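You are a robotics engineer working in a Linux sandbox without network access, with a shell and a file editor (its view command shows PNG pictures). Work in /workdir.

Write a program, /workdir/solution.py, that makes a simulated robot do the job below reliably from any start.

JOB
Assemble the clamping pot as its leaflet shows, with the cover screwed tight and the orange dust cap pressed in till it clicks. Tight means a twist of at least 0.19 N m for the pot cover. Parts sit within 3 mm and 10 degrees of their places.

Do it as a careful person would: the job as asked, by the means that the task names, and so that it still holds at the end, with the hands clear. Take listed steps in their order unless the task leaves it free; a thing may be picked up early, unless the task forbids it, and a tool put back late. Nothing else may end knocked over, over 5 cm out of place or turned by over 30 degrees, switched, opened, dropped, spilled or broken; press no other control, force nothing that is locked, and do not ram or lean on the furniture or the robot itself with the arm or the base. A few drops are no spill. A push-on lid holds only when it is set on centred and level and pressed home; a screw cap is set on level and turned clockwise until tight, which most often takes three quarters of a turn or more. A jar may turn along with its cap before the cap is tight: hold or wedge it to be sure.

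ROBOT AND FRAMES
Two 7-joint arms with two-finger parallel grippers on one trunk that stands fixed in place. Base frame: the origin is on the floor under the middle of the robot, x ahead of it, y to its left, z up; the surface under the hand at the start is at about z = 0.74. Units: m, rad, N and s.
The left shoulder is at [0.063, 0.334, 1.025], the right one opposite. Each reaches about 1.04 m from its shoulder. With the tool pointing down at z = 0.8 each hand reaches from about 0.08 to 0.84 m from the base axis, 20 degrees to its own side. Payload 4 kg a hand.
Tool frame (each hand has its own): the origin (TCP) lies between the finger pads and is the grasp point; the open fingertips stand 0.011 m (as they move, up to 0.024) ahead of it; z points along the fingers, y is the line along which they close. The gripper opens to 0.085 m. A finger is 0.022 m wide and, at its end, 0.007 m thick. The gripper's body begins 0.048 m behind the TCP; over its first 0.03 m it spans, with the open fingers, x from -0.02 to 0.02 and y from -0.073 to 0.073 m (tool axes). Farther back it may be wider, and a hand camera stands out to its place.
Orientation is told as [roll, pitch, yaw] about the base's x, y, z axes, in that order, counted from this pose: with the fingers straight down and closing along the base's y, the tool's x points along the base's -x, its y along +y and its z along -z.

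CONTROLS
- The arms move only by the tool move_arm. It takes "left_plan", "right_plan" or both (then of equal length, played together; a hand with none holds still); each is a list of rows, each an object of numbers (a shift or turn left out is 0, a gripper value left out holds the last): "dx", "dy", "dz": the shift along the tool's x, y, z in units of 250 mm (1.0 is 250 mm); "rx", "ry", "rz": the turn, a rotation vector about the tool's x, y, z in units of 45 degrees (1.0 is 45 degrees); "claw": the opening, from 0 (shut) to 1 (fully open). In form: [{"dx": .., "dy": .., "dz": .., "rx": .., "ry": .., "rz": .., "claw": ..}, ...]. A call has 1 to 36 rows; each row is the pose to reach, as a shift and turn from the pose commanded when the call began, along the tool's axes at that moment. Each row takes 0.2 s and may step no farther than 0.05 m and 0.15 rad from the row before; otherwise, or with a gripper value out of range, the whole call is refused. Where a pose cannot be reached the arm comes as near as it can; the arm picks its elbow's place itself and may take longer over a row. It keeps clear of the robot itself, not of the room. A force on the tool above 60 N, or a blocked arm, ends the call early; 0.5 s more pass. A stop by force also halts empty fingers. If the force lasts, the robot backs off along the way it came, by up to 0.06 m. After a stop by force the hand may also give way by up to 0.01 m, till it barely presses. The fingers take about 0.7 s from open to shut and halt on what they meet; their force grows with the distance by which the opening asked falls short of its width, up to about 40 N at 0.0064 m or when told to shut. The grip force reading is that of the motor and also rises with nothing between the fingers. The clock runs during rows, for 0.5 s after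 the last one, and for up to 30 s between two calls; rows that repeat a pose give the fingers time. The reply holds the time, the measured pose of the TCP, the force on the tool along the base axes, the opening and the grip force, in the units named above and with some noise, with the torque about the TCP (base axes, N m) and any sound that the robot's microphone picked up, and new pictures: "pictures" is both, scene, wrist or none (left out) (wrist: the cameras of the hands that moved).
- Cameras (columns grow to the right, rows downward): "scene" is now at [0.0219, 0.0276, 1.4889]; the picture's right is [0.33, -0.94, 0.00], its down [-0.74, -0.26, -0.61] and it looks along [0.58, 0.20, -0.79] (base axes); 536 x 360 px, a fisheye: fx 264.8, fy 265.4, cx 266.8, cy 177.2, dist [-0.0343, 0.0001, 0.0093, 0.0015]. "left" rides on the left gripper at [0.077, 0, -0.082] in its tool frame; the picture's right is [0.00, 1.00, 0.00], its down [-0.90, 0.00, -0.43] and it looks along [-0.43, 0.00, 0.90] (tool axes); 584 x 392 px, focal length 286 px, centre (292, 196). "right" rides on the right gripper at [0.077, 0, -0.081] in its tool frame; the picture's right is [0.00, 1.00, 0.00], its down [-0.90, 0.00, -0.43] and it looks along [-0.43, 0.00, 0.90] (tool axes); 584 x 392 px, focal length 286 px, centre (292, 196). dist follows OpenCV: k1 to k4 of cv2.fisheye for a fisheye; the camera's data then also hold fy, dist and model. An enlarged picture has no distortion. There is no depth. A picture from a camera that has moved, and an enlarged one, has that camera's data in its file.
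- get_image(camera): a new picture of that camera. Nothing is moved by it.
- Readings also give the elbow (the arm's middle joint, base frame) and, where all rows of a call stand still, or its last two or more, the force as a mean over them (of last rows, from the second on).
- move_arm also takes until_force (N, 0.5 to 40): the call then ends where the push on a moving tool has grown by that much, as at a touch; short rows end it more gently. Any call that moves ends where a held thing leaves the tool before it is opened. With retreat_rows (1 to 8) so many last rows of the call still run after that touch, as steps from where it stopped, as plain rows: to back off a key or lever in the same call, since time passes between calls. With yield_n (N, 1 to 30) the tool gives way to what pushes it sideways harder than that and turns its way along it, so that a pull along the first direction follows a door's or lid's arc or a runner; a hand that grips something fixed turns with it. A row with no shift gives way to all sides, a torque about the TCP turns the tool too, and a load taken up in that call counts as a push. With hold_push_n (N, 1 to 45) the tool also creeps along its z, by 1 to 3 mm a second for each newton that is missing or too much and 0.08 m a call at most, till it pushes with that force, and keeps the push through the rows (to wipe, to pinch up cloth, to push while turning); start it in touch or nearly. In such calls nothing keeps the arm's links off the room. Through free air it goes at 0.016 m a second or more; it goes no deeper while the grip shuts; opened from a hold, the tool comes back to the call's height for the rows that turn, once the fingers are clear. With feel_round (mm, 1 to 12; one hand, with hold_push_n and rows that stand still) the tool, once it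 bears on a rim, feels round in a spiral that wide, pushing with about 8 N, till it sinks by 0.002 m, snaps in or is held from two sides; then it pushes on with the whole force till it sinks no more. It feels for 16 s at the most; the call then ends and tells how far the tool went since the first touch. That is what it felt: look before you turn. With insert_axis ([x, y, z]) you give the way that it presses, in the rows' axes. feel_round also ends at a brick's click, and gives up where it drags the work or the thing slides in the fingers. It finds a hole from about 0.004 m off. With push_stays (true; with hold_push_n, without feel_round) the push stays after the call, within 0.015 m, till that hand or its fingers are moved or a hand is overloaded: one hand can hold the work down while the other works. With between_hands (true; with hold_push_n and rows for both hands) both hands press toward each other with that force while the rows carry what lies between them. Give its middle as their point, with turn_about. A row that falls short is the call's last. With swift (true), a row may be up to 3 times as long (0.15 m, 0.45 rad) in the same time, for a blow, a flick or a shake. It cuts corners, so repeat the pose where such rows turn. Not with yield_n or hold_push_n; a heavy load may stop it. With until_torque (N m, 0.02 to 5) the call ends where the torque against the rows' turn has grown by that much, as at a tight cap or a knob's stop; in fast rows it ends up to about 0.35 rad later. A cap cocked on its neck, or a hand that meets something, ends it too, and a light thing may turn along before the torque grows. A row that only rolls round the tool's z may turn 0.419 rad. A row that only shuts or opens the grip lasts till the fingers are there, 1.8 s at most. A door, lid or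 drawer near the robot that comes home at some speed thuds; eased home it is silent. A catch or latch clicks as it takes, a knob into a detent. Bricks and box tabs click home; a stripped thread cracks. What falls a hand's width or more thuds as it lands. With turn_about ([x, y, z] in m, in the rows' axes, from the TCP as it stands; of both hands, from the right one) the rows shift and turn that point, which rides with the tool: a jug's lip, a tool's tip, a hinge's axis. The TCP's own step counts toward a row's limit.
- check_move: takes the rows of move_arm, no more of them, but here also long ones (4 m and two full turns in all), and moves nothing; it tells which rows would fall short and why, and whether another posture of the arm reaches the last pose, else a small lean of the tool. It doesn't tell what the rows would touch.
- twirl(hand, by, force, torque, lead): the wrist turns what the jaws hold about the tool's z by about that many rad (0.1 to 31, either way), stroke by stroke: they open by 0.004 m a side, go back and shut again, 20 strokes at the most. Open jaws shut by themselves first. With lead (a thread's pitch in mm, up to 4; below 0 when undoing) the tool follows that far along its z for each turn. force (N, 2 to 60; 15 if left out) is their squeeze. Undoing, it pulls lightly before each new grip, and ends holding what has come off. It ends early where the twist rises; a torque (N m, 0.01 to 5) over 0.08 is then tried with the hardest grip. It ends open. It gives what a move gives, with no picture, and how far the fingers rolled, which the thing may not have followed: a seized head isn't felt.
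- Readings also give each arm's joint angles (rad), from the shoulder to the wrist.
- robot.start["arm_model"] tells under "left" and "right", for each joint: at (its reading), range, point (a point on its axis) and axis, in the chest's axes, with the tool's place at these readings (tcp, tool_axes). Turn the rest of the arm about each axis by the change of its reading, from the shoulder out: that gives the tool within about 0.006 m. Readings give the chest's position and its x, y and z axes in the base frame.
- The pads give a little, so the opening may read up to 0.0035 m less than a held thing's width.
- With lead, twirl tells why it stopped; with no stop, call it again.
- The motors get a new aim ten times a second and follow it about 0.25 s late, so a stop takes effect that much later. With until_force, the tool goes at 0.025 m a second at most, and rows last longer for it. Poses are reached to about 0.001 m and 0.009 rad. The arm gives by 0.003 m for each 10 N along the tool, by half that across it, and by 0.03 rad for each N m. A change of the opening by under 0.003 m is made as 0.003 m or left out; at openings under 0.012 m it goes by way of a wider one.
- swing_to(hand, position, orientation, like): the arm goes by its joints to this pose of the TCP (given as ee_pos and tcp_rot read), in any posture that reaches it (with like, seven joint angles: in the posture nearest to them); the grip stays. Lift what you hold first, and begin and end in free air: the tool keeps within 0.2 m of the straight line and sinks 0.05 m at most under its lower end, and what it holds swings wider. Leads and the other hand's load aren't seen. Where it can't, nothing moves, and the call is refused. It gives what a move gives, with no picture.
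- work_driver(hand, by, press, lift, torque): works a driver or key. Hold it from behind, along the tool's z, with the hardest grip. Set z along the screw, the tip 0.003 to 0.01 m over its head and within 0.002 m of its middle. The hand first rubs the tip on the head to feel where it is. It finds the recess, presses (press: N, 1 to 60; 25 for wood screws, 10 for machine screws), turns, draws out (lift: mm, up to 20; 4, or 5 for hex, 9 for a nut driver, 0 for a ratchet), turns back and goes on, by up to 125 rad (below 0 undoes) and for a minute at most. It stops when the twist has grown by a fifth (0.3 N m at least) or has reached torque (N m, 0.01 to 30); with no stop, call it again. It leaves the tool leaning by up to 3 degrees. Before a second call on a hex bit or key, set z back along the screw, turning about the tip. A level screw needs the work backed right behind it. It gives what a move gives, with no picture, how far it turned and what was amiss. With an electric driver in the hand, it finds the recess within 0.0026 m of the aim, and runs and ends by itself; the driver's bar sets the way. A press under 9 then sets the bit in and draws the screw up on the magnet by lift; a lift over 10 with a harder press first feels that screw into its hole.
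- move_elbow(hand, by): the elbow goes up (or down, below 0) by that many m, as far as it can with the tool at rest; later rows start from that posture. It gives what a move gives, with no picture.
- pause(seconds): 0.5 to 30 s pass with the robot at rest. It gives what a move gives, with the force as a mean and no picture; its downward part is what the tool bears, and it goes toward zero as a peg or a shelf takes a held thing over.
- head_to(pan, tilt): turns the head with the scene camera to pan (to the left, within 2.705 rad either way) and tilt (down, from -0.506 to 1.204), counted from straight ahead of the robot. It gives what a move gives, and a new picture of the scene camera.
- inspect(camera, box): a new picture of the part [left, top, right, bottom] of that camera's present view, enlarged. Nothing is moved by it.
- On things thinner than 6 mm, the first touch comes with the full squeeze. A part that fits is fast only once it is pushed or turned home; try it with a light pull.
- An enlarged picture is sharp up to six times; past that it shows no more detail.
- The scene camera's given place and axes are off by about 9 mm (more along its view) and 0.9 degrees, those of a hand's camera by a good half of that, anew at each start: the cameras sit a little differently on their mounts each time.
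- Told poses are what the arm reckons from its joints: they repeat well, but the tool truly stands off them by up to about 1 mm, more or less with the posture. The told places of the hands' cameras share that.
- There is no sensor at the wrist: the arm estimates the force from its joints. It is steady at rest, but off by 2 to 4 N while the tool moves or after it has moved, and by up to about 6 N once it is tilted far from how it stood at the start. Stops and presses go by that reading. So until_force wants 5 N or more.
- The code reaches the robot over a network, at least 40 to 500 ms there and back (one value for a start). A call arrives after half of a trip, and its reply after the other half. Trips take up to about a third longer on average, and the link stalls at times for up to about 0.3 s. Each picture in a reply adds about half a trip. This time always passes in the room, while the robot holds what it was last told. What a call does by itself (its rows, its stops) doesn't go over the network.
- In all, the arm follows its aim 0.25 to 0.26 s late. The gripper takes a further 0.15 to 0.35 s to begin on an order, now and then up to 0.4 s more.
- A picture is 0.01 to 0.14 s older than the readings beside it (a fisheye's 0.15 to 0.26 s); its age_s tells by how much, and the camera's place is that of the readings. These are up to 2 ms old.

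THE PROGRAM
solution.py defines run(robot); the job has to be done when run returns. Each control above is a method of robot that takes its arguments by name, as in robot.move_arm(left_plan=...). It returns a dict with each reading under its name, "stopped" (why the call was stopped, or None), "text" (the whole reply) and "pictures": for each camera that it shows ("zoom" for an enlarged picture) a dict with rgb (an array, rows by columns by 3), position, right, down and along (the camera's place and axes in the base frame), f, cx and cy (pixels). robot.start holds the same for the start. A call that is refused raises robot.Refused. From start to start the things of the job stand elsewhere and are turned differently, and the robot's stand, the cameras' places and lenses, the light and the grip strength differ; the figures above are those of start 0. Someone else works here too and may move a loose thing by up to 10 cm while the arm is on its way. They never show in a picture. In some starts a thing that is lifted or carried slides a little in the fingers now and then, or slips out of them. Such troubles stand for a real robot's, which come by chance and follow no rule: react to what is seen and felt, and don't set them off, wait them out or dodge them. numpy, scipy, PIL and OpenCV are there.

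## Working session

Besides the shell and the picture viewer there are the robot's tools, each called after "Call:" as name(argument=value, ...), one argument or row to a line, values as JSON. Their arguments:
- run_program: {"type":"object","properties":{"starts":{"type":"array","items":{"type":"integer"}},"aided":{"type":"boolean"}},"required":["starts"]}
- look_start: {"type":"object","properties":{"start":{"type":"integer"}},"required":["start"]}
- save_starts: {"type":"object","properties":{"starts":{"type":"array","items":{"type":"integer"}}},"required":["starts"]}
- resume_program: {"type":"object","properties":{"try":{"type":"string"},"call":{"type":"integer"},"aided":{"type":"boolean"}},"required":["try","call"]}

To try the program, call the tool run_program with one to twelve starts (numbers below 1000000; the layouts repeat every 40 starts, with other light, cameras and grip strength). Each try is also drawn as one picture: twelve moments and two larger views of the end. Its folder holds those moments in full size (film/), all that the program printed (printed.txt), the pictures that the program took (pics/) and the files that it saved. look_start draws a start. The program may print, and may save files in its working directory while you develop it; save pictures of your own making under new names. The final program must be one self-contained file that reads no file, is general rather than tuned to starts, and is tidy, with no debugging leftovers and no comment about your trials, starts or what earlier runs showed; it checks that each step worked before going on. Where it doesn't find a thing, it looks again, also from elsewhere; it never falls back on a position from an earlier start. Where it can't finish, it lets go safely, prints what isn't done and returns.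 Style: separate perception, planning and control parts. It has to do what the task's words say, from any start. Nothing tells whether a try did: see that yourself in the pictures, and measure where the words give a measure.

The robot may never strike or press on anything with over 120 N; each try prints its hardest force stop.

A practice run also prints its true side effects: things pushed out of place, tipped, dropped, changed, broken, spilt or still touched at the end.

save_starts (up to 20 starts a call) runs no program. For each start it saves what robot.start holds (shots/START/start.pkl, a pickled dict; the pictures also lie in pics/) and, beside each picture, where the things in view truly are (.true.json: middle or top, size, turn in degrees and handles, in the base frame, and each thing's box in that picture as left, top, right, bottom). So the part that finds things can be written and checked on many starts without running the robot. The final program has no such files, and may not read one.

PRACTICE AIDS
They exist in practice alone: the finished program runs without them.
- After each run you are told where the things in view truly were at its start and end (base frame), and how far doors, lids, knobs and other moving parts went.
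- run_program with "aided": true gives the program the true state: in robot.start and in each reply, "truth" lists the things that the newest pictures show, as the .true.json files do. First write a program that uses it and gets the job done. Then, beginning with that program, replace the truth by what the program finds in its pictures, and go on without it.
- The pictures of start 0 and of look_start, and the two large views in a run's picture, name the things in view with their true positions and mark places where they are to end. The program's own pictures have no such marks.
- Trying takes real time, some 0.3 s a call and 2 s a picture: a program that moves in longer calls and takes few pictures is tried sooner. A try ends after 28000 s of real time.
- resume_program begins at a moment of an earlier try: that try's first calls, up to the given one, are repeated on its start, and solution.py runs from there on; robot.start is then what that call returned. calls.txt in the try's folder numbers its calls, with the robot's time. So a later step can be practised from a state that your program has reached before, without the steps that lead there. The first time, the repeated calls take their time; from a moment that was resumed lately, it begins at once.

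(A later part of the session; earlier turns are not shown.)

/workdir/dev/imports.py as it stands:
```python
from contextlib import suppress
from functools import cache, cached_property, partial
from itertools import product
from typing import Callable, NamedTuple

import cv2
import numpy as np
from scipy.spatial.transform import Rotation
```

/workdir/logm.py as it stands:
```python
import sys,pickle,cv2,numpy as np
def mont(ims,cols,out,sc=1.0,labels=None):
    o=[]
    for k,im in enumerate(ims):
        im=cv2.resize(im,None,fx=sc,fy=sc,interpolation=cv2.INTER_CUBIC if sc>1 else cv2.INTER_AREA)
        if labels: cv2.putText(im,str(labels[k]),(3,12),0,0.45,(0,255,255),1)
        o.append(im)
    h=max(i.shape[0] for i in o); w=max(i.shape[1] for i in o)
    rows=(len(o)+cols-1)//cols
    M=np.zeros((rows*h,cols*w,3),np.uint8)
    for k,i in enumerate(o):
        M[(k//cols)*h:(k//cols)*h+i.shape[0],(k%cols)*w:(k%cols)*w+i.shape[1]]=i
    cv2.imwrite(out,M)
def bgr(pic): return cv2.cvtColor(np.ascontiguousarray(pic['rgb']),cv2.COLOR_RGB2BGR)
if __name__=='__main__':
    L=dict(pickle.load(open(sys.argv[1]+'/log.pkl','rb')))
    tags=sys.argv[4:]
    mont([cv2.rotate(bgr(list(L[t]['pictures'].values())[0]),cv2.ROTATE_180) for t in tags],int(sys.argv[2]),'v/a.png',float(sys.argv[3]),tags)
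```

Call:
run_program(
  starts=[452,529,253,254,255,256,257,258,259,260,261,263],
)

```text
start 452: the program ran to its end; ended at 642 s after 325 calls; force stops 0; side effects: none; picture: runs/068_start452/film.png
truly, at the start (base frame, m): die spring middle [0.601, 0.341, 0.759], turned -172.0 degrees; die spring middle [0.562, 0.372, 0.751], turned 79.0 degrees; die spring middle [0.66, 0.373, 0.751], turned -83.0 degrees; die spring middle [0.627, 0.129, 0.759], turned 119.0 degrees; pot piston middle [0.463, 0.337, 0.756], turned -55.0 degrees; ball cage middle [0.469, 0.138, 0.753], turned -17.0 degrees; steel ball middle [0.543, 0.104, 0.754], turned -36.0 degrees; steel ball middle [0.613, 0.383, 0.746], turned -10.0 degrees; pot cover middle [0.571, -0.269, 0.783], turned 124.0 degrees; dust cap middle [0.639, -0.087, 0.759], turned -88.0 degrees; pot kit board middle [0.52, 0.02, 0.75], turned -90.0 degrees; clamping pot base middle [0.55, 0.02, 0.772], turned -90.0 degrees; sliding jaw middle [0.61, 0.528, 0.751], turned 92.0 degrees; clamping knob middle [0.697, 0.508, 0.758], turned -90.0 degrees; fixed jaw middle [0.61, 0.592, 0.751], turned 92.0 degrees; aluminium billet middle [0.701, 0.59, 0.757], turned 2.0 degrees
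truly, at the end (base frame, m): die spring middle [0.535, 0.034, 0.772], turned 149.0 degrees; die spring middle [0.535, 0.005, 0.772], turned 118.0 degrees; die spring middle [0.565, 0.005, 0.772], turned -131.0 degrees; die spring middle [0.565, 0.034, 0.772], turned 178.0 degrees; pot piston middle [0.55, 0.02, 0.791], turned -65.0 degrees; ball cage middle [0.551, 0.019, 0.799], turned 30.0 degrees; steel ball middle [0.571, 0.02, 0.804], turned -36.0 degrees; steel ball middle [0.54, 0.037, 0.804], turned -19.0 degrees; steel ball middle [0.905, 0.55, 0.746], turned -6.0 degrees; pot cover middle [0.571, -0.269, 0.783], turned 124.0 degrees; dust cap middle [0.639, -0.087, 0.759], turned -88.0 degrees; fixed jaw middle [0.61, 0.592, 0.751], turned 92.0 degrees; sliding jaw middle [0.61, 0.528, 0.751], turned 92.0 degrees
Setback: the ball doesn't show in front of the cloth; Not done: put the three balls into the cage; screw the cover tight; press the dust cap in (no loose ball is to

start 529: the program ran to its end; ended at 885 s after 392 calls; force stops 0; side effects: none; picture: runs/068_start529/film.png
truly, at the start (base frame, m): die spring middle [0.55, 0.143, 0.759], turned 0.0 degrees; die spring middle [0.597, 0.176, 0.751], turned 150.0 degrees; die spring middle [0.539, 0.108, 0.759], turned 141.0 degrees; die spring middle [0.419, 0.058, 0.759], turned 164.0 degrees; pot piston middle [0.454, 0.14, 0.756], turned -42.0 degrees; ball cage middle [0.486, -0.02, 0.753], turned 81.0 degrees; steel ball middle [0.628, -0.103, 0.754], turned 128.0 degrees; steel ball middle [0.609, -0.065, 0.754], turned 132.0 degrees; pot cover middle [0.561, -0.286, 0.783], turned -87.0 degrees; dust cap middle [0.665, -0.326, 0.759], turned 139.0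 degrees; clamping pot base middle [0.55, -0.18, 0.772], turned -90.0 degrees; pot kit board middle [0.52, -0.18, 0.75], turned -90.0 degrees; sliding jaw middle [0.61, 0.328, 0.751], turned 92.0 degrees; fixed jaw middle [0.61, 0.392, 0.751], turned 92.0 degrees; clamping knob middle [0.697, 0.308, 0.758], turned -90.0 degrees
truly, at the end (base frame, m): die spring middle [0.535, -0.195, 0.772], turned -1.0 degrees; die spring middle [0.565, -0.196, 0.772], turned -121.0 degrees; die spring middle [0.536, -0.165, 0.772], turned 61.0 degrees; die spring middle [0.566, -0.165, 0.772], turned 154.0 degrees; pot piston middle [0.55, -0.18, 0.791], turned -52.0 degrees; ball cage middle [0.551, -0.18, 0.799], turned 29.0 degrees; steel ball middle [0.571, -0.181, 0.804], turned 126.0 degrees; steel ball middle [0.541, -0.162, 0.804], turned 71.0 degrees; pot cover middle [0.55, -0.18, 0.795], turned -86.0 degrees; dust cap middle [0.55, -0.18, 0.834], turned 130.0 degrees; fixed jaw middle [0.61, 0.392, 0.751], turned 92.0 degrees
clean

start 253: the program ran to its end; ended at 864 s after 373 calls; force stops 0; side effects: none; picture: runs/068_start253/film.png
truly, at the start (base frame, m): die spring middle [0.731, 0.298, 0.751], turned 127.0 degrees; die spring middle [0.737, 0.168, 0.751], turned -56.0 degrees; die spring middle [0.515, 0.282, 0.759], turned 170.0 degrees; die spring middle [0.738, 0.053, 0.746], turned -90.0 degrees; pot piston middle [0.65, 0.336, 0.752], turned -41.0 degrees; ball cage middle [0.474, 0.056, 0.753], turned 126.0 degrees; steel ball middle [0.461, 0.213, 0.754], turned 76.0 degrees; steel ball middle [0.534, 0.178, 0.754], turned -164.0 degrees; pot cover middle [0.59, -0.297, 0.783], turned -104.0 degrees;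 dust cap middle [0.57, -0.183, 0.759], turned 113.0 degrees; sliding jaw middle [0.66, 0.478, 0.751], turned 92.0 degrees; fixed jaw middle [0.66, 0.542, 0.751], turned 92.0 degrees; pot kit board middle [0.57, -0.03, 0.75], turned -90.0 degrees; clamping pot base middle [0.6, -0.03, 0.772], turned -90.0 degrees; clamping knob middle [0.747, 0.458, 0.758], turned -90.0 degrees; aluminium billet middle [0.751, 0.54, 0.757], turned 2.0 degrees
truly, at the end (base frame, m): die spring middle [0.585, -0.045, 0.772], turned 177.0 degrees; die spring middle [0.585, -0.016, 0.772], turned 130.0 degrees; die spring middle [0.616, -0.045, 0.772], turned -86.0 degrees; pot piston middle [0.6, -0.03, 0.791], turned -111.0 degrees; ball cage middle [0.601, -0.03, 0.799], turned 150.0 degrees; steel ball middle [0.591, -0.047, 0.804], turned 79.0 degrees; steel ball middle [0.621, -0.03, 0.804], turned -164.0 degrees; pot cover middle [0.6, -0.03, 0.795], turned -94.0 degrees; dust cap middle [0.6, -0.03, 0.835], turned 113.0 degrees; fixed jaw middle [0.66, 0.542, 0.751], turned 92.0 degrees; sliding jaw middle [0.66, 0.478, 0.751], turned 92.0 degrees
Setback: the spring doesn't look as it did from above

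start 254: the program ran to its end; ended at 733 s after 332 calls; force stops 0; side effects: none; picture: runs/068_start254/film.png
truly, at the start (base frame, m): die spring middle [0.695, 0.08, 0.759], turned -104.0 degrees; die spring middle [0.636, 0.065, 0.759], turned 8.0 degrees; die spring middle [0.606, 0.093, 0.759], turned 27.0 degrees; die spring middle [0.69, 0.287, 0.759], turned 73.0 degrees; pot piston middle [0.49, 0.173, 0.756], turned 72.0 degrees; ball cage middle [0.52, 0.082, 0.753], turned -116.0 degrees; steel ball middle [0.654, 0.232, 0.766], turned 64.0 degrees; steel ball middle [0.576, 0.336, 0.746], turned 125.0 degrees; pot cover middle [0.425, -0.187, 0.783], turned -158.0 degrees; dust cap middle [0.542, -0.151, 0.761], turned 62.0 degrees; clamping pot base middle [0.6, -0.03, 0.772], turned -90.0 degrees; pot kit board middle [0.57, -0.03, 0.75], turned -90.0 degrees; sliding jaw middle [0.66, 0.478, 0.751], turned 92.0 degrees; fixed jaw middle [0.66, 0.542, 0.751], turned 92.0 degrees; clamping knob middle [0.747, 0.458, 0.758], turned -90.0 degrees; aluminium billet middle [0.751, 0.54, 0.757], turned 2.0 degrees
truly, at the end (base frame, m): die spring middle [0.585, -0.045, 0.772], turned -43.0 degrees; die spring middle [0.616, -0.015, 0.772], turned 78.0 degrees; die spring middle [0.586, -0.016, 0.772], turned 7.0 degrees; die spring middle [0.615, -0.045, 0.772], turned 35.0 degrees; pot piston middle [0.6, -0.03, 0.791], turned 70.0 degrees; ball cage middle [0.6, -0.031, 0.799], turned -91.0 degrees; steel ball middle [0.59, -0.048, 0.804], turned 59.0 degrees; steel ball middle [0.621, -0.031, 0.804], turned 128.0 degrees; pot cover middle [0.6, -0.03, 0.795], turned -158.0 degrees; dust cap middle [0.6,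 -0.03, 0.834], turned 61.0 degrees; fixed jaw middle [0.66, 0.542, 0.751], turned 92.0 degrees; sliding jaw middle [0.66, 0.478, 0.751], turned 92.0 degrees
clean

start 255: the program ran to its end; ended at 782 s after 360 calls; force stops 0; side effects: none; picture: runs/068_start255/film.png
truly, at the start (base frame, m): die spring middle [0.578, 0.335, 0.751], turned -139.0 degrees; die spring middle [0.682, 0.123, 0.746], turned 90.0 degrees; die spring middle [0.486, 0.067, 0.759], turned 68.0 degrees; die spring middle [0.694, 0.237, 0.751], turned -91.0 degrees; pot piston middle [0.667, 0.294, 0.756], turned -88.0 degrees; ball cage middle [0.471, 0.254, 0.753], turned 169.0 degrees; steel ball middle [0.511, 0.134, 0.754], turned 150.0 degrees; steel ball middle [0.543, 0.245, 0.766], turned -112.0 degrees; steel ball middle [0.646, 0.241, 0.754], turned -25.0 degrees; pot cover middle [0.561, -0.261, 0.783], turned 59.0 degrees; dust cap middle [0.401, -0.193, 0.759], turned 93.0 degrees; clamping pot base middle [0.55, -0.03, 0.772], turned -90.0 degrees; pot kit board middle [0.52, -0.03, 0.75], turned -90.0 degrees; sliding jaw middle [0.61, 0.478, 0.751], turned 92.0 degrees; clamping knob middle [0.697, 0.458, 0.758], turned -90.0 degrees; fixed jaw middle [0.61, 0.542, 0.751], turned 92.0 degrees
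truly, at the end (base frame, m): die spring middle [0.535, -0.045, 0.772], turned -88.0 degrees; die spring middle [0.565, -0.046, 0.772], turned 54.0 degrees; die spring middle [0.565, -0.015, 0.772], turned 139.0 degrees; die spring middle [0.535, -0.015, 0.772], turned -120.0 degrees; pot piston middle [0.55, -0.03, 0.791], turned -98.0 degrees; ball cage middle [0.55, -0.03, 0.799], turned 149.0 degrees; steel ball middle [0.54, -0.013, 0.804], turned 150.0 degrees; steel ball middle [0.54, -0.048, 0.804], turned -113.0 degrees; steel ball middle [0.57, -0.03, 0.804], turned -26.0 degrees; pot cover middle [0.55, -0.03, 0.795], turned 61.0 degrees; dust cap middle [0.55, -0.03, 0.834], turned 93.0 degrees; fixed jaw middle [0.61, 0.542, 0.751], turned 92.0 degrees; sliding jaw middle [0.61, 0.478, 0.751], turned 92.0 degrees
clean

start 256: the program ran to its end; ended at 934 s after 397 calls; force stops 0; side effects: none; picture: runs/068_start256/film.png
truly, at the start (base frame, m): die spring middle [0.483, -0.028, 0.759], turned -127.0 degrees; die spring middle [0.511, -0.042, 0.759], turned -74.0 degrees; die spring middle [0.739, 0.183, 0.746], turned 92.0 degrees; die spring middle [0.654, -0.03, 0.759], turned 57.0 degrees; pot piston middle [0.536, 0.166, 0.756], turned 115.0 degrees; ball cage middle [0.631, 0.211, 0.753], turned 155.0 degrees; steel ball middle [0.568, 0.07, 0.754], turned -167.0 degrees; steel ball middle [0.531, 0.096, 0.754], turned 8.0 degrees; steel ball middle [0.682, 0.052, 0.754], turned 142.0 degrees; pot cover middle [0.666, -0.251, 0.783], turned 112.0 degrees; dust cap middle [0.544, -0.247, 0.759], turned 42.0 degrees; clamping pot base middle [0.6, -0.13, 0.772], turned -90.0 degrees; pot kit board middle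 [0.57, -0.13, 0.75], turned -90.0 degrees; sliding jaw middle [0.66, 0.378, 0.751], turned 92.0 degrees; clamping knob middle [0.747, 0.358, 0.758], turned -90.0 degrees; fixed jaw middle [0.66, 0.442, 0.751], turned 92.0 degrees
truly, at the end (base frame, m): die spring middle [0.585, -0.145, 0.772], turned -115.0 degrees; die spring middle [0.585, -0.115, 0.772], turned -135.0 degrees; die spring middle [0.615, -0.145, 0.772], turned 74.0 degrees; die spring middle [0.616, -0.115, 0.772], turned 67.0 degrees; pot piston middle [0.6, -0.13, 0.791], turned 115.0 degrees; ball cage middle [0.601, -0.131, 0.799], turned 29.0 degrees; steel ball middle [0.591, -0.113, 0.804], turned 172.0 degrees; steel ball middle [0.621, -0.131, 0.804], turned 18.0 degrees; steel ball middle [0.59, -0.148, 0.804], turned 116.0 degrees; pot cover middle [0.6, -0.13, 0.795], turned 110.0 degrees; dust cap middle [0.6, -0.13, 0.835], turned 41.0 degrees; fixed jaw middle [0.66, 0.442, 0.751], turned 92.0 degrees
Setback: the part slipped out of the fingers

start 257: the program ran to its end; ended at 886 s after 430 calls; force stops 0; side effects: none; picture: runs/068_start257/film.png
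truly, at the start (base frame, m): die spring middle [0.504, 0.331, 0.746], turned 0.0 degrees; die spring middle [0.523, 0.147, 0.759], turned 88.0 degrees; die spring middle [0.539, 0.05, 0.759], turned -99.0 degrees; die spring middle [0.563, 0.296, 0.759], turned -52.0 degrees; pot piston middle [0.434, 0.208, 0.756], turned -28.0 degrees; ball cage middle [0.466, 0.105, 0.753], turned 178.0 degrees; steel ball middle [0.543, 0.325, 0.746], turned 52.0 degrees; steel ball middle [0.501, 0.173, 0.754], turned 81.0 degrees; steel ball middle [0.442, 0.288, 0.754], turned -93.0 degrees; pot cover middle [0.398, -0.148, 0.783], turned -88.0 degrees; dust cap middle [0.644, -0.205, 0.759], turned 84.0 degrees; pot kit board middle [0.52, -0.03, 0.75], turned -90.0 degrees; sliding jaw middle [0.61, 0.478, 0.751], turned 92.0 degrees; clamping pot base middle [0.55, -0.03, 0.772], turned -90.0 degrees; clamping knob middle [0.697, 0.458, 0.758], turned -90.0 degrees; fixed jaw middle [0.61, 0.542, 0.751], turned 92.0 degrees
truly, at the end (base frame, m): die spring middle [0.565, -0.045, 0.772], turned -57.0 degrees; die spring middle [0.535, -0.015, 0.772], turned 66.0 degrees; die spring middle [0.566, -0.016, 0.772], turned -32.0 degrees; die spring middle [0.535, -0.045, 0.772], turned -2.0 degrees; pot piston middle [0.55, -0.03, 0.791], turned -30.0 degrees; ball cage middle [0.551, -0.03, 0.799], turned 150.0 degrees; steel ball middle [0.54, -0.047, 0.804], turned 81.0 degrees; steel ball middle [0.571, -0.03, 0.804], turned 81.0 degrees; steel ball middle [0.54, -0.013, 0.804], turned -91.0 degrees; pot cover middle [0.55, -0.03, 0.795], turned -89.0 degrees; dust cap middle [0.55, -0.03, 0.835], turned 84.0 degrees; fixed jaw middle [0.61, 0.542, 0.751], turned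 92.0 degrees; sliding jaw middle [0.61, 0.478, 0.751], turned 92.0 degrees
clean

start 258: the program ran to its end; ended at 785 s after 361 calls; force stops 0; side effects: none; picture: runs/068_start258/film.png
truly, at the start (base frame, m): die spring middle [0.595, 0.116, 0.763], turned -29.0 degrees; die spring middle [0.685, 0.137, 0.746], turned 90.0 degrees; die spring middle [0.413, 0.292, 0.759], turned 137.0 degrees; die spring middle [0.514, 0.055, 0.759], turned 126.0 degrees; pot piston middle [0.482, 0.269, 0.756], turned 70.0 degrees; ball cage middle [0.416, 0.11, 0.753], turned 108.0 degrees; steel ball middle [0.485, 0.184, 0.754], turned 127.0 degrees; steel ball middle [0.562, 0.276, 0.754], turned 21.0 degrees; steel ball middle [0.542, 0.33, 0.746], turned 27.0 degrees; pot cover middle [0.565, -0.277, 0.783], turned -11.0 degrees; dust cap middle [0.395, -0.15, 0.759], turned -54.0 degrees; clamping pot base middle [0.55, -0.03, 0.772], turned -90.0 degrees; pot kit board middle [0.52, -0.03, 0.75], turned -90.0 degrees; sliding jaw middle [0.61, 0.478, 0.751], turned 92.0 degrees; clamping knob middle [0.697, 0.458, 0.758], turned -90.0 degrees; fixed jaw middle [0.61, 0.542, 0.751], turned 92.0 degrees
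truly, at the end (base frame, m): die spring middle [0.535, -0.015, 0.772], turned -51.0 degrees; die spring middle [0.565, -0.045, 0.772], turned -120.0 degrees; die spring middle [0.535, -0.046, 0.772], turned -165.0 degrees; die spring middle [0.565, -0.015, 0.772], turned -165.0 degrees; pot piston middle [0.55, -0.03, 0.791], turned 70.0 degrees; ball cage middle [0.551, -0.029, 0.799], turned 150.0 degrees; steel ball middle [0.54, -0.012, 0.804], turned 129.0 degrees; steel ball middle [0.54, -0.047, 0.804], turned 21.0 degrees; steel ball middle [0.571, -0.029, 0.804], turned 33.0 degrees; pot cover middle [0.55, -0.03, 0.795], turned -12.0 degrees; dust cap middle [0.55, -0.03, 0.835], turned -54.0 degrees; fixed jaw middle [0.61, 0.542, 0.751], turned 92.0 degrees; sliding jaw middle [0.61, 0.478, 0.751], turned 92.0 degrees
Setback: the part slipped out of the fingers

start 259: the program ran to its end; ended at 808 s after 339 calls; force stops 0; side effects: none; picture: runs/068_start259/film.png
truly, at the start (base frame, m): die spring middle [0.496, 0.293, 0.759], turned 170.0 degrees; die spring middle [0.654, 0.123, 0.759], turned -123.0 degrees; die spring middle [0.604, 0.282, 0.759], turned 47.0 degrees; die spring middle [0.652, 0.196, 0.759], turned 121.0 degrees; pot piston middle [0.425, 0.211, 0.756], turned 136.0 degrees; ball cage middle [0.402, 0.08, 0.753], turned 125.0 degrees; steel ball middle [0.63, 0.072, 0.754], turned -98.0 degrees; steel ball middle [0.509, 0.191, 0.754], turned 2.0 degrees; steel ball middle [0.549, 0.06, 0.754], turned -147.0 degrees; pot cover middle [0.536, -0.259, 0.783], turned 96.0 degrees; dust cap middle [0.379, -0.2, 0.759], turned 100.0 degrees; clamping pot base middle [0.55, -0.03, 0.772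], turned -90.0 degrees; pot kit board middle [0.52, -0.03, 0.75], turned -90.0 degrees; sliding jaw middle [0.61, 0.478, 0.751], turned 92.0 degrees; clamping knob middle [0.697, 0.458, 0.758], turned -90.0 degrees; fixed jaw middle [0.61, 0.542, 0.751], turned 92.0 degrees
truly, at the end (base frame, m): die spring middle [0.565, -0.045, 0.772], turned 151.0 degrees; die spring middle [0.565, -0.015, 0.772], turned -64.0 degrees; die spring middle [0.535, -0.046, 0.772], turned 165.0 degrees; die spring middle [0.536, -0.016, 0.772], turned 90.0 degrees; pot piston middle [0.55, -0.03, 0.791], turned 136.0 degrees; ball cage middle [0.551, -0.03, 0.799], turned 150.0 degrees; steel ball middle [0.541, -0.013, 0.804], turned -94.0 degrees; steel ball middle [0.54, -0.048, 0.804], turned 2.0 degrees; steel ball middle [0.571, -0.03, 0.804], turned -147.0 degrees; pot cover middle [0.55, -0.03, 0.795], turned 99.0 degrees; dust cap middle [0.55, -0.03, 0.835], turned 100.0 degrees; fixed jaw middle [0.61, 0.542, 0.751], turned 92.0 degrees; sliding jaw middle [0.61, 0.478, 0.751], turned 92.0 degrees
Setback: the part slipped out of the fingers

start 260: the program ran to its end; ended at 617 s after 308 calls; force stops 0; side effects: none; picture: runs/068_start260/film.png
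truly, at the start (base frame, m): die spring middle [0.588, -0.037, 0.759], turned 168.0 degrees; die spring middle [0.567, 0.038, 0.759], turned -114.0 degrees; die spring middle [0.569, 0.156, 0.759], turned -172.0 degrees; die spring middle [0.736, 0.021, 0.751], turned -33.0 degrees; pot piston middle [0.498, 0.137, 0.756], turned -11.0 degrees; ball cage middle [0.524, -0.025, 0.753], turned 51.0 degrees; steel ball middle [0.621, -0.05, 0.754], turned -145.0 degrees; steel ball middle [0.686, -0.077, 0.754], turned -68.0 degrees; steel ball middle [0.494, -0.103, 0.754], turned -94.0 degrees; pot cover middle [0.644, -0.419, 0.783], turned -70.0 degrees; dust cap middle [0.548, -0.318, 0.761], turned 83.0 degrees; clamping pot base middle [0.6, -0.18, 0.772], turned -90.0 degrees; sliding jaw middle [0.66, 0.328, 0.751], turned 92.0 degrees; pot kit board middle [0.57, -0.18, 0.75], turned -90.0 degrees; clamping knob middle [0.747, 0.308, 0.758], turned -90.0 degrees; fixed jaw middle [0.66, 0.392, 0.751], turned 92.0 degrees
truly, at the end (base frame, m): die spring middle [0.615, -0.165, 0.772], turned 177.0 degrees; die spring middle [0.585, -0.165, 0.772], turned -154.0 degrees; die spring middle [0.615, -0.196, 0.772], turned 107.0 degrees; die spring middle [0.585, -0.195, 0.772], turned -24.0 degrees; pot piston middle [0.6, -0.18, 0.791], turned -21.0 degrees; ball cage middle [0.601, -0.18, 0.799], turned 30.0 degrees; steel ball middle [0.59, -0.198, 0.804], turned -147.0 degrees; steel ball middle [0.621, -0.18, 0.804], turned -70.0 degrees; steel ball middle [0.59, -0.162, 0.804], turned -95.0 degrees; pot cover middle [0.6, -0.18, 0.795], turned -70.0 degrees; dust cap middle [0.6, -0.18, 0.835], turned 92.0 degrees
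clean

start 261: the program ran to its end; ended at 738 s after 355 calls; force stops 0; side effects: none; picture: runs/068_start261/film.png
truly, at the start (base frame, m): die spring middle [0.501, 0.247, 0.759], turned -97.0 degrees; die spring middle [0.618, 0.332, 0.751], turned -116.0 degrees; die spring middle [0.747, 0.176, 0.759], turned -122.0 degrees; die spring middle [0.716, 0.29, 0.759], turned 72.0 degrees; pot piston middle [0.597, 0.2, 0.756], turned -75.0 degrees; ball cage middle [0.749, 0.079, 0.753], turned -117.0 degrees; steel ball middle [0.753, 0.257, 0.754], turned -132.0 degrees; steel ball middle [0.793, 0.243, 0.746], turned -143.0 degrees; steel ball middle [0.521, 0.044, 0.754], turned -170.0 degrees; pot cover middle [0.639, -0.298, 0.783], turned -90.0 degrees; dust cap middle [0.592, -0.132, 0.759], turned -32.0 degrees; clamping pot base middle [0.65, -0.03, 0.772], turned -90.0 degrees; pot kit board middle [0.62, -0.03, 0.75], turned -90.0 degrees
truly, at the end (base frame, m): die spring middle [0.636, -0.015, 0.772], turned -128.0 degrees; die spring middle [0.665, -0.046, 0.772], turned -156.0 degrees; die spring middle [0.666, -0.015, 0.772], turned -68.0 degrees; die spring middle [0.635, -0.046, 0.772], turned 132.0 degrees; pot piston middle [0.65, -0.03, 0.791], turned -71.0 degrees; steel ball middle [0.64, -0.048, 0.804], turned -134.0 degrees; steel ball middle [0.671, -0.031, 0.804], turned -144.0 degrees; steel ball middle [0.641, -0.013, 0.804], turned -171.0 degrees; pot cover middle [0.65, -0.03, 0.795], turned -91.0 degrees; dust cap middle [0.65, -0.03, 0.835], turned -33.0 degrees
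Setback: the fingers closed to 0 mm on the cover; Setback: the cover is no longer where it was

start 263: the program ran to its end; ended at 722 s after 354 calls; force stops 0; side effects: none; picture: runs/068_start263/film.png
truly, at the start (base frame, m): die spring middle [0.629, -0.039, 0.759], turned 78.0 degrees; die spring middle [0.544, 0.217, 0.751], turned 101.0 degrees; die spring middle [0.669, 0.138, 0.759], turned -163.0 degrees; die spring middle [0.733, 0.112, 0.751], turned -98.0 degrees; pot piston middle [0.461, 0.186, 0.756], turned 73.0 degrees; ball cage middle [0.69, 0.2, 0.753], turned -31.0 degrees; steel ball middle [0.601, 0.165, 0.754], turned 149.0 degrees; steel ball middle [0.476, 0.064, 0.754], turned 23.0 degrees; steel ball middle [0.562, 0.1, 0.754], turned 41.0 degrees; pot cover middle [0.575, -0.383, 0.783], turned 70.0 degrees; dust cap middle [0.696, -0.309, 0.759], turned -56.0 degrees; clamping pot base middle [0.6, -0.13, 0.772], turned -90.0 degrees; pot kit board middle [0.57, -0.13, 0.75], turned -90.0 degrees; sliding jaw middle [0.66, 0.378, 0.751], turned 92.0 degrees; clamping knob middle [0.747, 0.358, 0.758], turned -90.0 degrees; fixed jaw middle [0.66, 0.442, 0.751], turned 92.0 degrees
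truly, at the end (base frame, m): die spring middle [0.616, -0.115, 0.772], turned 88.0 degrees; die spring middle [0.616, -0.145, 0.772], turned 69.0 degrees; die spring middle [0.585, -0.115, 0.772], turned 178.0 degrees; die spring middle [0.585, -0.145, 0.772], turned -58.0 degrees; pot piston middle [0.601, -0.13, 0.791], turned 62.0 degrees; ball cage middle [0.601, -0.13, 0.799], turned 30.0 degrees; steel ball middle [0.591, -0.147, 0.804], turned -179.0 degrees; steel ball middle [0.59, -0.112, 0.804], turned 22.0 degrees; steel ball middle [0.621, -0.129, 0.804], turned 40.0 degrees; pot cover middle [0.6, -0.13, 0.795], turned 80.0 degrees; dust cap middle [0.6, -0.13, 0.834], turned -56.0 degrees; fixed jaw middle [0.66, 0.442, 0.751], turned 92.0 degrees
clean
```

```bash
cd /workdir; grep -n -A40 "tucked (" runs/068_start452/log.txt | head -70; cat dev/rv.py; sed -n 255,285p runs/068_start452/calls.txt | cut -c1-150
```

```text
138: 468.7 #256   tucked ('[183.7, 250.8, -2.0] t0 y0', 0.92, '')
139: 468.7 #257   tucked ('[183.4, 251.1, -2.0] t0 y0', 0.98, '')
140- 480.4 #260 park right [-0.54, 0.15, 0.2, 1.77, -0.03, 1.23, 0.04]
141- 491.2 #262   feel False dz 0.4 dxy [0.1, -0.6] F [0.0, -1.0, 1.0]
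142- 493.2 #263   fingers 0.0 -> 2.9
143- 504.1 #268   fingers 22.5 -> 22.9
144- 510.9 #271   see 
145- 510.9 #271    ! the ball doesn't show in front of the cloth q [0.08, 0.68, 0.0, 1.57, -0.02, 0.65, 0.03] at [644.0, 277.0, 854.0]
146- 510.9 #271 >> Setback: the ball doesn't show in front of the cloth
147- 518.2 #274 park left [-0.52, 0.15, 0.22, 1.77, -0.03, 1.23, 0.05]
148- 522.2 #276   see cov[20.2,-289.2,34.6] q0.9 dus[89.8,-106.7,10.2] q0.7
149- 525.9 #278   see 
150- 529.4 #280   see 
151- 536.2 #282 park right [-0.5, 0.15, 0.24, 1.77, -0.04, 1.23, 0.05]
152- 539.6 #284   see 
153- 542.8 #286   see 
154- 545.5 #288   see 
155- 549.1 #290   see 
156- 552.5 #292   see 
157- 555.9 #294   see 
158- 561.6 #296 park left [-0.55, 0.15, 0.2, 1.77, -0.03, 1.23, 0.04]
159- 565.9 #298   see 
160- 569.7 #300   see cov[21.8,-289.5,34.9] q0.9
161- 573.8 #302   see dus[88.3,-107.3,9.4]t5 q0.8
162- 581.3 #304   tucked None
163- 584.4 #306   tucked None
164- 595.4 #309 park right [-0.56, 0.15, 0.18, 1.76, -0.03, 1.23, 0.04]
165- 599.8 #311   tucked None
166- 609.3 #314   tucked None
167- 612.6 #316   tucked None
168- 620.8 #318 park left [-0.53, 0.15, 0.23, 1.77, -0.04, 1.23, 0.06]
169- 629.5 #321   tucked None
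170- 629.5 #321 >> Not done: put the three balls into the cage; screw the cover tight; press the dust cap in (no loose ball is to be found).
171- 642.0 #325 park right [-0.49, 0.15, 0.25, 1.77, -0.04, 1.23, 0.04]
172- 642.0 #325 end cpu 26
"""load views.pkl of a run"""
import sys,os,pickle,glob; sys.path.insert(0,'/workdir'); sys.path.insert(0,'/workdir/dev')
for _f in ['/workdir/dev/imports.py']+sorted(glob.glob('/workdir/src/[1-9]*.py')):
    exec(compile(open(_f).read(),_f,'exec'))
from logm import mont
PARTS={p.name:p for p in (SPRING,PISTON,CAGE,BALL,COVER,CAP)}
NAMES={SPRING:'die spring',PISTON:'pot piston',CAGE:'ball cage',BALL:'steel ball',COVER:'pot cover',CAP:'dust cap'}
def rundir(r):
    if os.path.isdir(r): return r
    a,b=r.split('_'); return '/workdir/runs/%03d_start%s'%(int(a),b)
def load(r):
    out={}
    for d in pickle.load(open(rundir(r)+'/views.pkl','rb')):
        v=View.__new__(View); v.camera=Pose(*d['cam']); v.focal=d['focal']; v.middle=d['middle']; v.fisheye=None
        v.rgb=cv2.imdecode(d['jpg'],1).astype(np.float32); v.size=np.array(v.rgb.shape[1::-1]); v.d=d; v.tool=Pose(*d['tool']); out[d['n']]=v
    return out
def overlay(view,items,sc=1,im=None,col=(0,0,255)):
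    if im is None: im=cv2.resize(np.clip(view.rgb,0,255).astype(np.uint8)[...,::-1],None,fx=sc,fy=sc,interpolation=cv2.INTER_CUBIC)
    for shape,pose in items:
        for u in (view.project(pose.apply(shape.outline(pose,view.camera.p)[0]))+.5)*sc-.5:
            if abs(u).max()<5000: cv2.circle(im,(int(u[0]*16),int(u[1]*16)),12,col,-1,cv2.LINE_AA,4)
    return im
if __name__=='__main__':
    cols,sc=int(sys.argv[1]),float(sys.argv[2]); ims=[];lab=[]; plain='-p' in sys.argv
    for a in sys.argv[3:]:
        if a=='-p': continue
        if '_' in a: V=load(a); r=a; continue
        v=V[int(a)]; ims.append(overlay(v,[] if plain else [(PARTS[n],Pose(p,R)) for n,p,R in v.d['items']],sc)); lab.append(r+' '+a)
    mont(ims,cols,'/workdir/v/a.png',1.0,lab)
255 468.7 s move_arm
256 468.8 s inspect
257 469.0 s inspect
258 475.7 s move_arm
259 477.5 s move_arm
260 480.4 s swing_to
261 486.4 s move_arm
262 491.2 s move_arm
263 493.2 s move_arm
264 494.9 s move_arm
265 496.9 s move_arm
266 500.7 s move_arm
267 502.5 s move_arm
268 504.1 s move_arm
269 506.3 s move_arm
270 510.9 s move_arm
271 511.0 s inspect
272 513.2 s move_arm
273 517.2 s move_arm
274 518.2 s swing_to
275 522.2 s move_arm
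276 522.4 s inspect
277 525.9 s move_arm
278 526.0 s inspect
279 529.4 s move_arm
280 529.5 s inspect
281 535.2 s move_arm
282 536.2 s swing_to
283 539.6 s move_arm
284 539.7 s inspect
285 542.8 s move_arm
```

View /workdir/runs/068_start452/film.png

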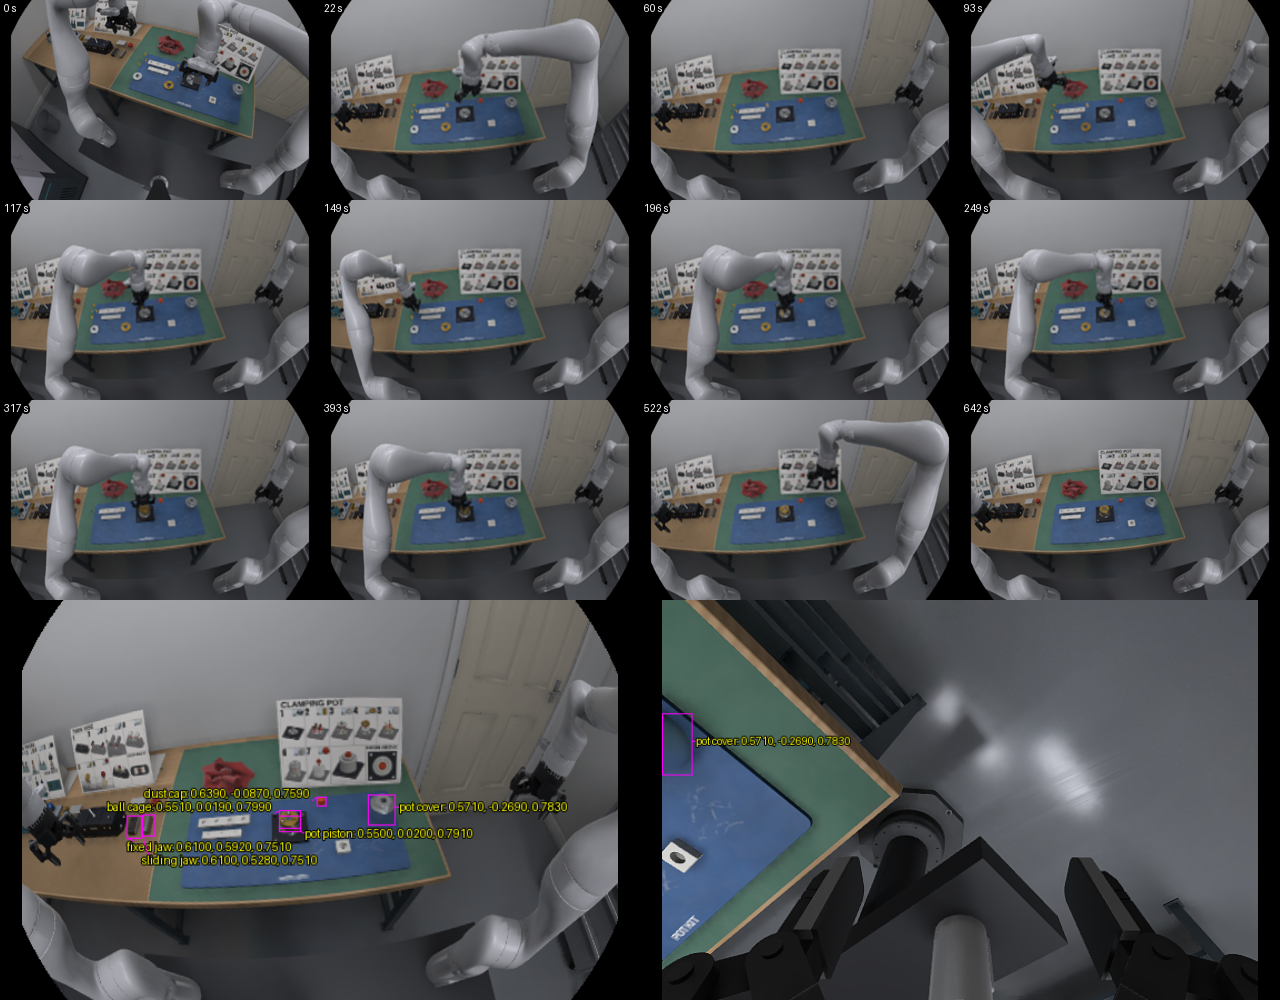

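```bash
cd /workdir && for d in runs/06[0-8]_*; do if grep -q "tucked (" $d/log.txt 2>/dev/null; then echo == $d; grep -A9 "tucked (" $d/log.txt | grep -v park | head -9 | cut -c1-150; fi; done; python dev/rv.py 3 0.75 68_452 256 257 271 64_412 262 263 279 -p
```

```text
== runs/063_start289
 460.6 #262   tucked ('[186.2, 240.6, -2.0] t0 y0', 0.86, '')
 460.6 #263   tucked ('[186.1, 240.7, -2.0] t0 y0', 0.9, '')
 479.7 #267   feel False dz -0.8 dxy [-0.4, 0.7] F [-2.0, 1.0, 1.0]
 481.7 #268   fingers 0.0 -> 2.7
 492.3 #273   fingers 22.5 -> 22.8
 498.8 #276   see bal[148.2,234.1,-2] q0.8
 501.6 #278   see bal[148.1,234.1,-2] q0.8
 501.6 #278   clutter [24, 33, 44, 46, 46]
 505.8 #280   measure ball [148.1, 234.3, -2.0] t0 y0 d [-0.0, 0.2, 0.0] q0.91 
== runs/063_start332
 551.9 #275   tucked ('[183.5, 250.7, -2.0] t0 y0', 0.96, '')
 551.9 #276   tucked ('[183.6, 250.7, -2.0] t0 y0', 0.99, '')
 575.8 #281   feel False dz -0.4 dxy [-0.2, -0.5] F [-1.0, -2.0, -2.0]
 577.9 #282   fingers 0.0 -> 2.4
 589.2 #287   fingers 22.5 -> 22.4
 596.2 #290   see 
 602.1 #292   tucked None
 612.3 #295   tucked None
 622.5 #298   tucked None
== runs/063_start369
 470.7 #258   tucked ('[184.3, 240.4, -2.0] t0 y0', 0.83, '')
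 470.7 #259   tucked ('[185.4, 240.4, -2.0] t0 y0', 0.86, '')
 489.6 #263   feel False dz -0.3 dxy [-0.3, 0.3] F [-1.0, 2.0, 3.0]
 491.6 #264   fingers 0.0 -> 3.5
 503.1 #269   fingers 22.5 -> 22.2
 509.8 #272   see bal[124,275.6,-2] q0.6
 513.2 #274   see bal[124.6,275.7,-2] q0.6
 518.2 #276   measure ball [124.4, 275.4, -2.0] t0 y-2 d [-0.3, -0.2, 0.0] q0.97 
 518.2 #276 MOVE ball left aside merit -2.7 open 22 pick [132.4, 275.4, 19.5] t0 y-0 place [-82.7, 278.4, 27.5] t0 y-10
== runs/063_start372
 483.2 #256   tucked ('[183.3, 251.5, -2.0] t0 y0', 0.95, '')
 483.2 #257   tucked ('[183.3, 251.4, -2.0] t0 y0', 0.99, '')
 506.6 #262   feel False dz -0.6 dxy [0.0, 0.0] F [0.0, -3.0, 0.0]
 508.8 #263   fingers 0.0 -> 2.8
 519.9 #268   fingers 22.5 -> 22.9
 527.1 #271   see bal[146.2,189.8,-2] q0.7
 529.8 #273   see bal[146.3,189.7,-2] q0.8
 529.8 #273   clutter [20, 20, 29, 36, 42]
 534.0 #275   measure ball [146.1, 189.8, -2.0] t0 y1 d [-0.2, 0.1, 0.0] q0.91 
== runs/063_start449
 510.6 #263   tucked ('[188.3, 240.0, -2.0] t0 y0', 0.91, '')
 510.6 #264   tucked ('[188.3, 240.3, -2.0] t0 y0', 0.94, '')
 530.5 #268   feel False dz -0.4 dxy [0.0, -0.9] F [1.0, -0.0, 0.0]
 533.1 #269   fingers 0.0 -> 3.5
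 544.3 #274   fingers 22.5 -> 22.2
 551.2 #277   see bal[147.6,243.2,-2] q0.8
 554.3 #279   see bal[147.8,243.3,-2] q0.9
 554.3 #279   clutter [22, 38, 40, 45, 60]
 559.3 #281   measure ball [147.7, 243.4, -2.0] t0 y-0 d [-0.1, 0.0, 0.0] q0.89 
== runs/064_start329
 504.8 #264   tucked ('[186.1, 240.5, -2.0] t0 y0', 0.9, '')
 504.8 #265   tucked ('[185.7, 240.1, -2.0] t0 y0', 0.93, '')
 524.6 #269   feel False dz -0.4 dxy [0.0, -0.4] F [-2.0, -1.0, 2.0]
 526.5 #270   fingers 0.0 -> 2.8
 537.8 #275   fingers 22.5 -> 22.8
 544.6 #278   see bal[145,243.9,-2] q0.7
 548.0 #280   see bal[145.1,243.9,-2] q0.7
 548.0 #280   clutter [32, 39]
 553.0 #282   measure ball [144.9, 243.5, -2.0] t0 y-2 d [-0.2, -0.4, 0.0] q0.88 
== runs/064_start332
 524.3 #257   tucked ('[183.1, 250.7, -2.0] t0 y0', 0.96, '')
 524.3 #258   tucked ('[183.4, 250.5, -2.0] t0 y0', 0.99, '')
 548.3 #263   feel False dz -1.1 dxy [0.3, 0.1] F [-0.0, -3.0, -2.0]
 550.2 #264   fingers 0.0 -> 2.4
 561.9 #269   fingers 22.5 -> 22.4
 569.2 #272   see 
 569.2 #272    ! the ball doesn't show in front of the cloth q [0.11, 0.68, 0.02, 1.57, -0.0, 0.64, -0.0] at [644.0, 273.0, 854.0]
 569.2 #272 >> Setback: the ball doesn't show in front of the cloth
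 581.6 #277   see cov[20.9,-289.3,35.1] q0.8 dus[88.9,-106.8,10.5] q0.7
== runs/064_start409
 545.0 #302   tucked ('[186.8, 240.2, -2.0] t0 y0', 0.89, '')
 545.0 #303   tucked ('[185.9, 240.2, -2.0] t0 y0', 0.91, '')
 563.8 #307   feel False dz -0.3 dxy [-0.9, -0.4] F [-0.0, 3.0, 1.0]
 565.8 #308   fingers 0.0 -> 2.8
 576.4 #313   fingers 22.5 -> 22.8
 582.9 #316   see bal[146.4,243.2,-2] q0.8
 586.1 #318   see bal[146.4,243,-2] q0.7
 586.1 #318   clutter [31, 37, 52]
 590.4 #320   measure ball [146.3, 243.6, -2.0] t0 y0 d [-0.0, 0.6, 0.0] q0.86 
== runs/064_start412
 509.7 #262   tucked ('[183.4, 249.6, -2.0] t0 y0', 0.94, '')
 509.7 #263   tucked ('[183.9, 249.6, -2.0] t0 y0', 0.97, '')
 533.0 #268   feel False dz -0.2 dxy [-0.6, -0.1] F [1.0, -0.0, 3.0]
 534.9 #269   fingers 0.0 -> 2.7
 546.5 #274   fingers 22.5 -> 22.4
 553.5 #277   see bal[137.9,191.7,-2] q0.5
 556.3 #279   see bal[139,192.1,-2] q0.7
 556.3 #279   clutter [15, 23, 35, 37, 43]
 560.5 #281   measure ball [139.5, 192.3, -2.0] t0 y-0 d [0.5, 0.2, -0.0] q0.17 
== runs/068_start452
 468.7 #256   tucked ('[183.7, 250.8, -2.0] t0 y0', 0.92, '')
 468.7 #257   tucked ('[183.4, 251.1, -2.0] t0 y0', 0.98, '')
 491.2 #262   feel False dz 0.4 dxy [0.1, -0.6] F [0.0, -1.0, 1.0]
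 493.2 #263   fingers 0.0 -> 2.9
 504.1 #268   fingers 22.5 -> 22.9
 510.9 #271   see 
 510.9 #271    ! the ball doesn't show in front of the cloth q [0.08, 0.68, 0.0, 1.57, -0.02, 0.65, 0.03] at [644.0, 277.0, 854.0]
 510.9 #271 >> Setback: the ball doesn't show in front of the cloth
 522.2 #276   see cov[20.2,-289.2,34.6] q0.9 dus[89.8,-106.7,10.2] q0.7
== runs/068_start529
 519.7 #258   tucked ('[184.3, 240.0, -2.0] t0 y0', 0.84, '')
 519.7 #259   tucked ('[184.0, 240.0, -2.0] t0 y0', 0.88, '')
 540.0 #263   feel False dz -0.4 dxy [0.0, 0.1] F [1.0, -1.0, -1.0]
 542.1 #264   fingers 0.0 -> 2.9
 554.0 #269   fingers 22.5 -> 22.7
 561.1 #272   see bal[148.6,257,-2] q0.8
 564.4 #274   see bal[148.6,257.1,-2] q0.8
 564.4 #274   clutter [22, 42, 42, 44, 51]
 569.7 #276   measure ball [148.5, 257.2, -2.0] t0 y-1 d [-0.1, 0.1, 0.0] q0.95 
```

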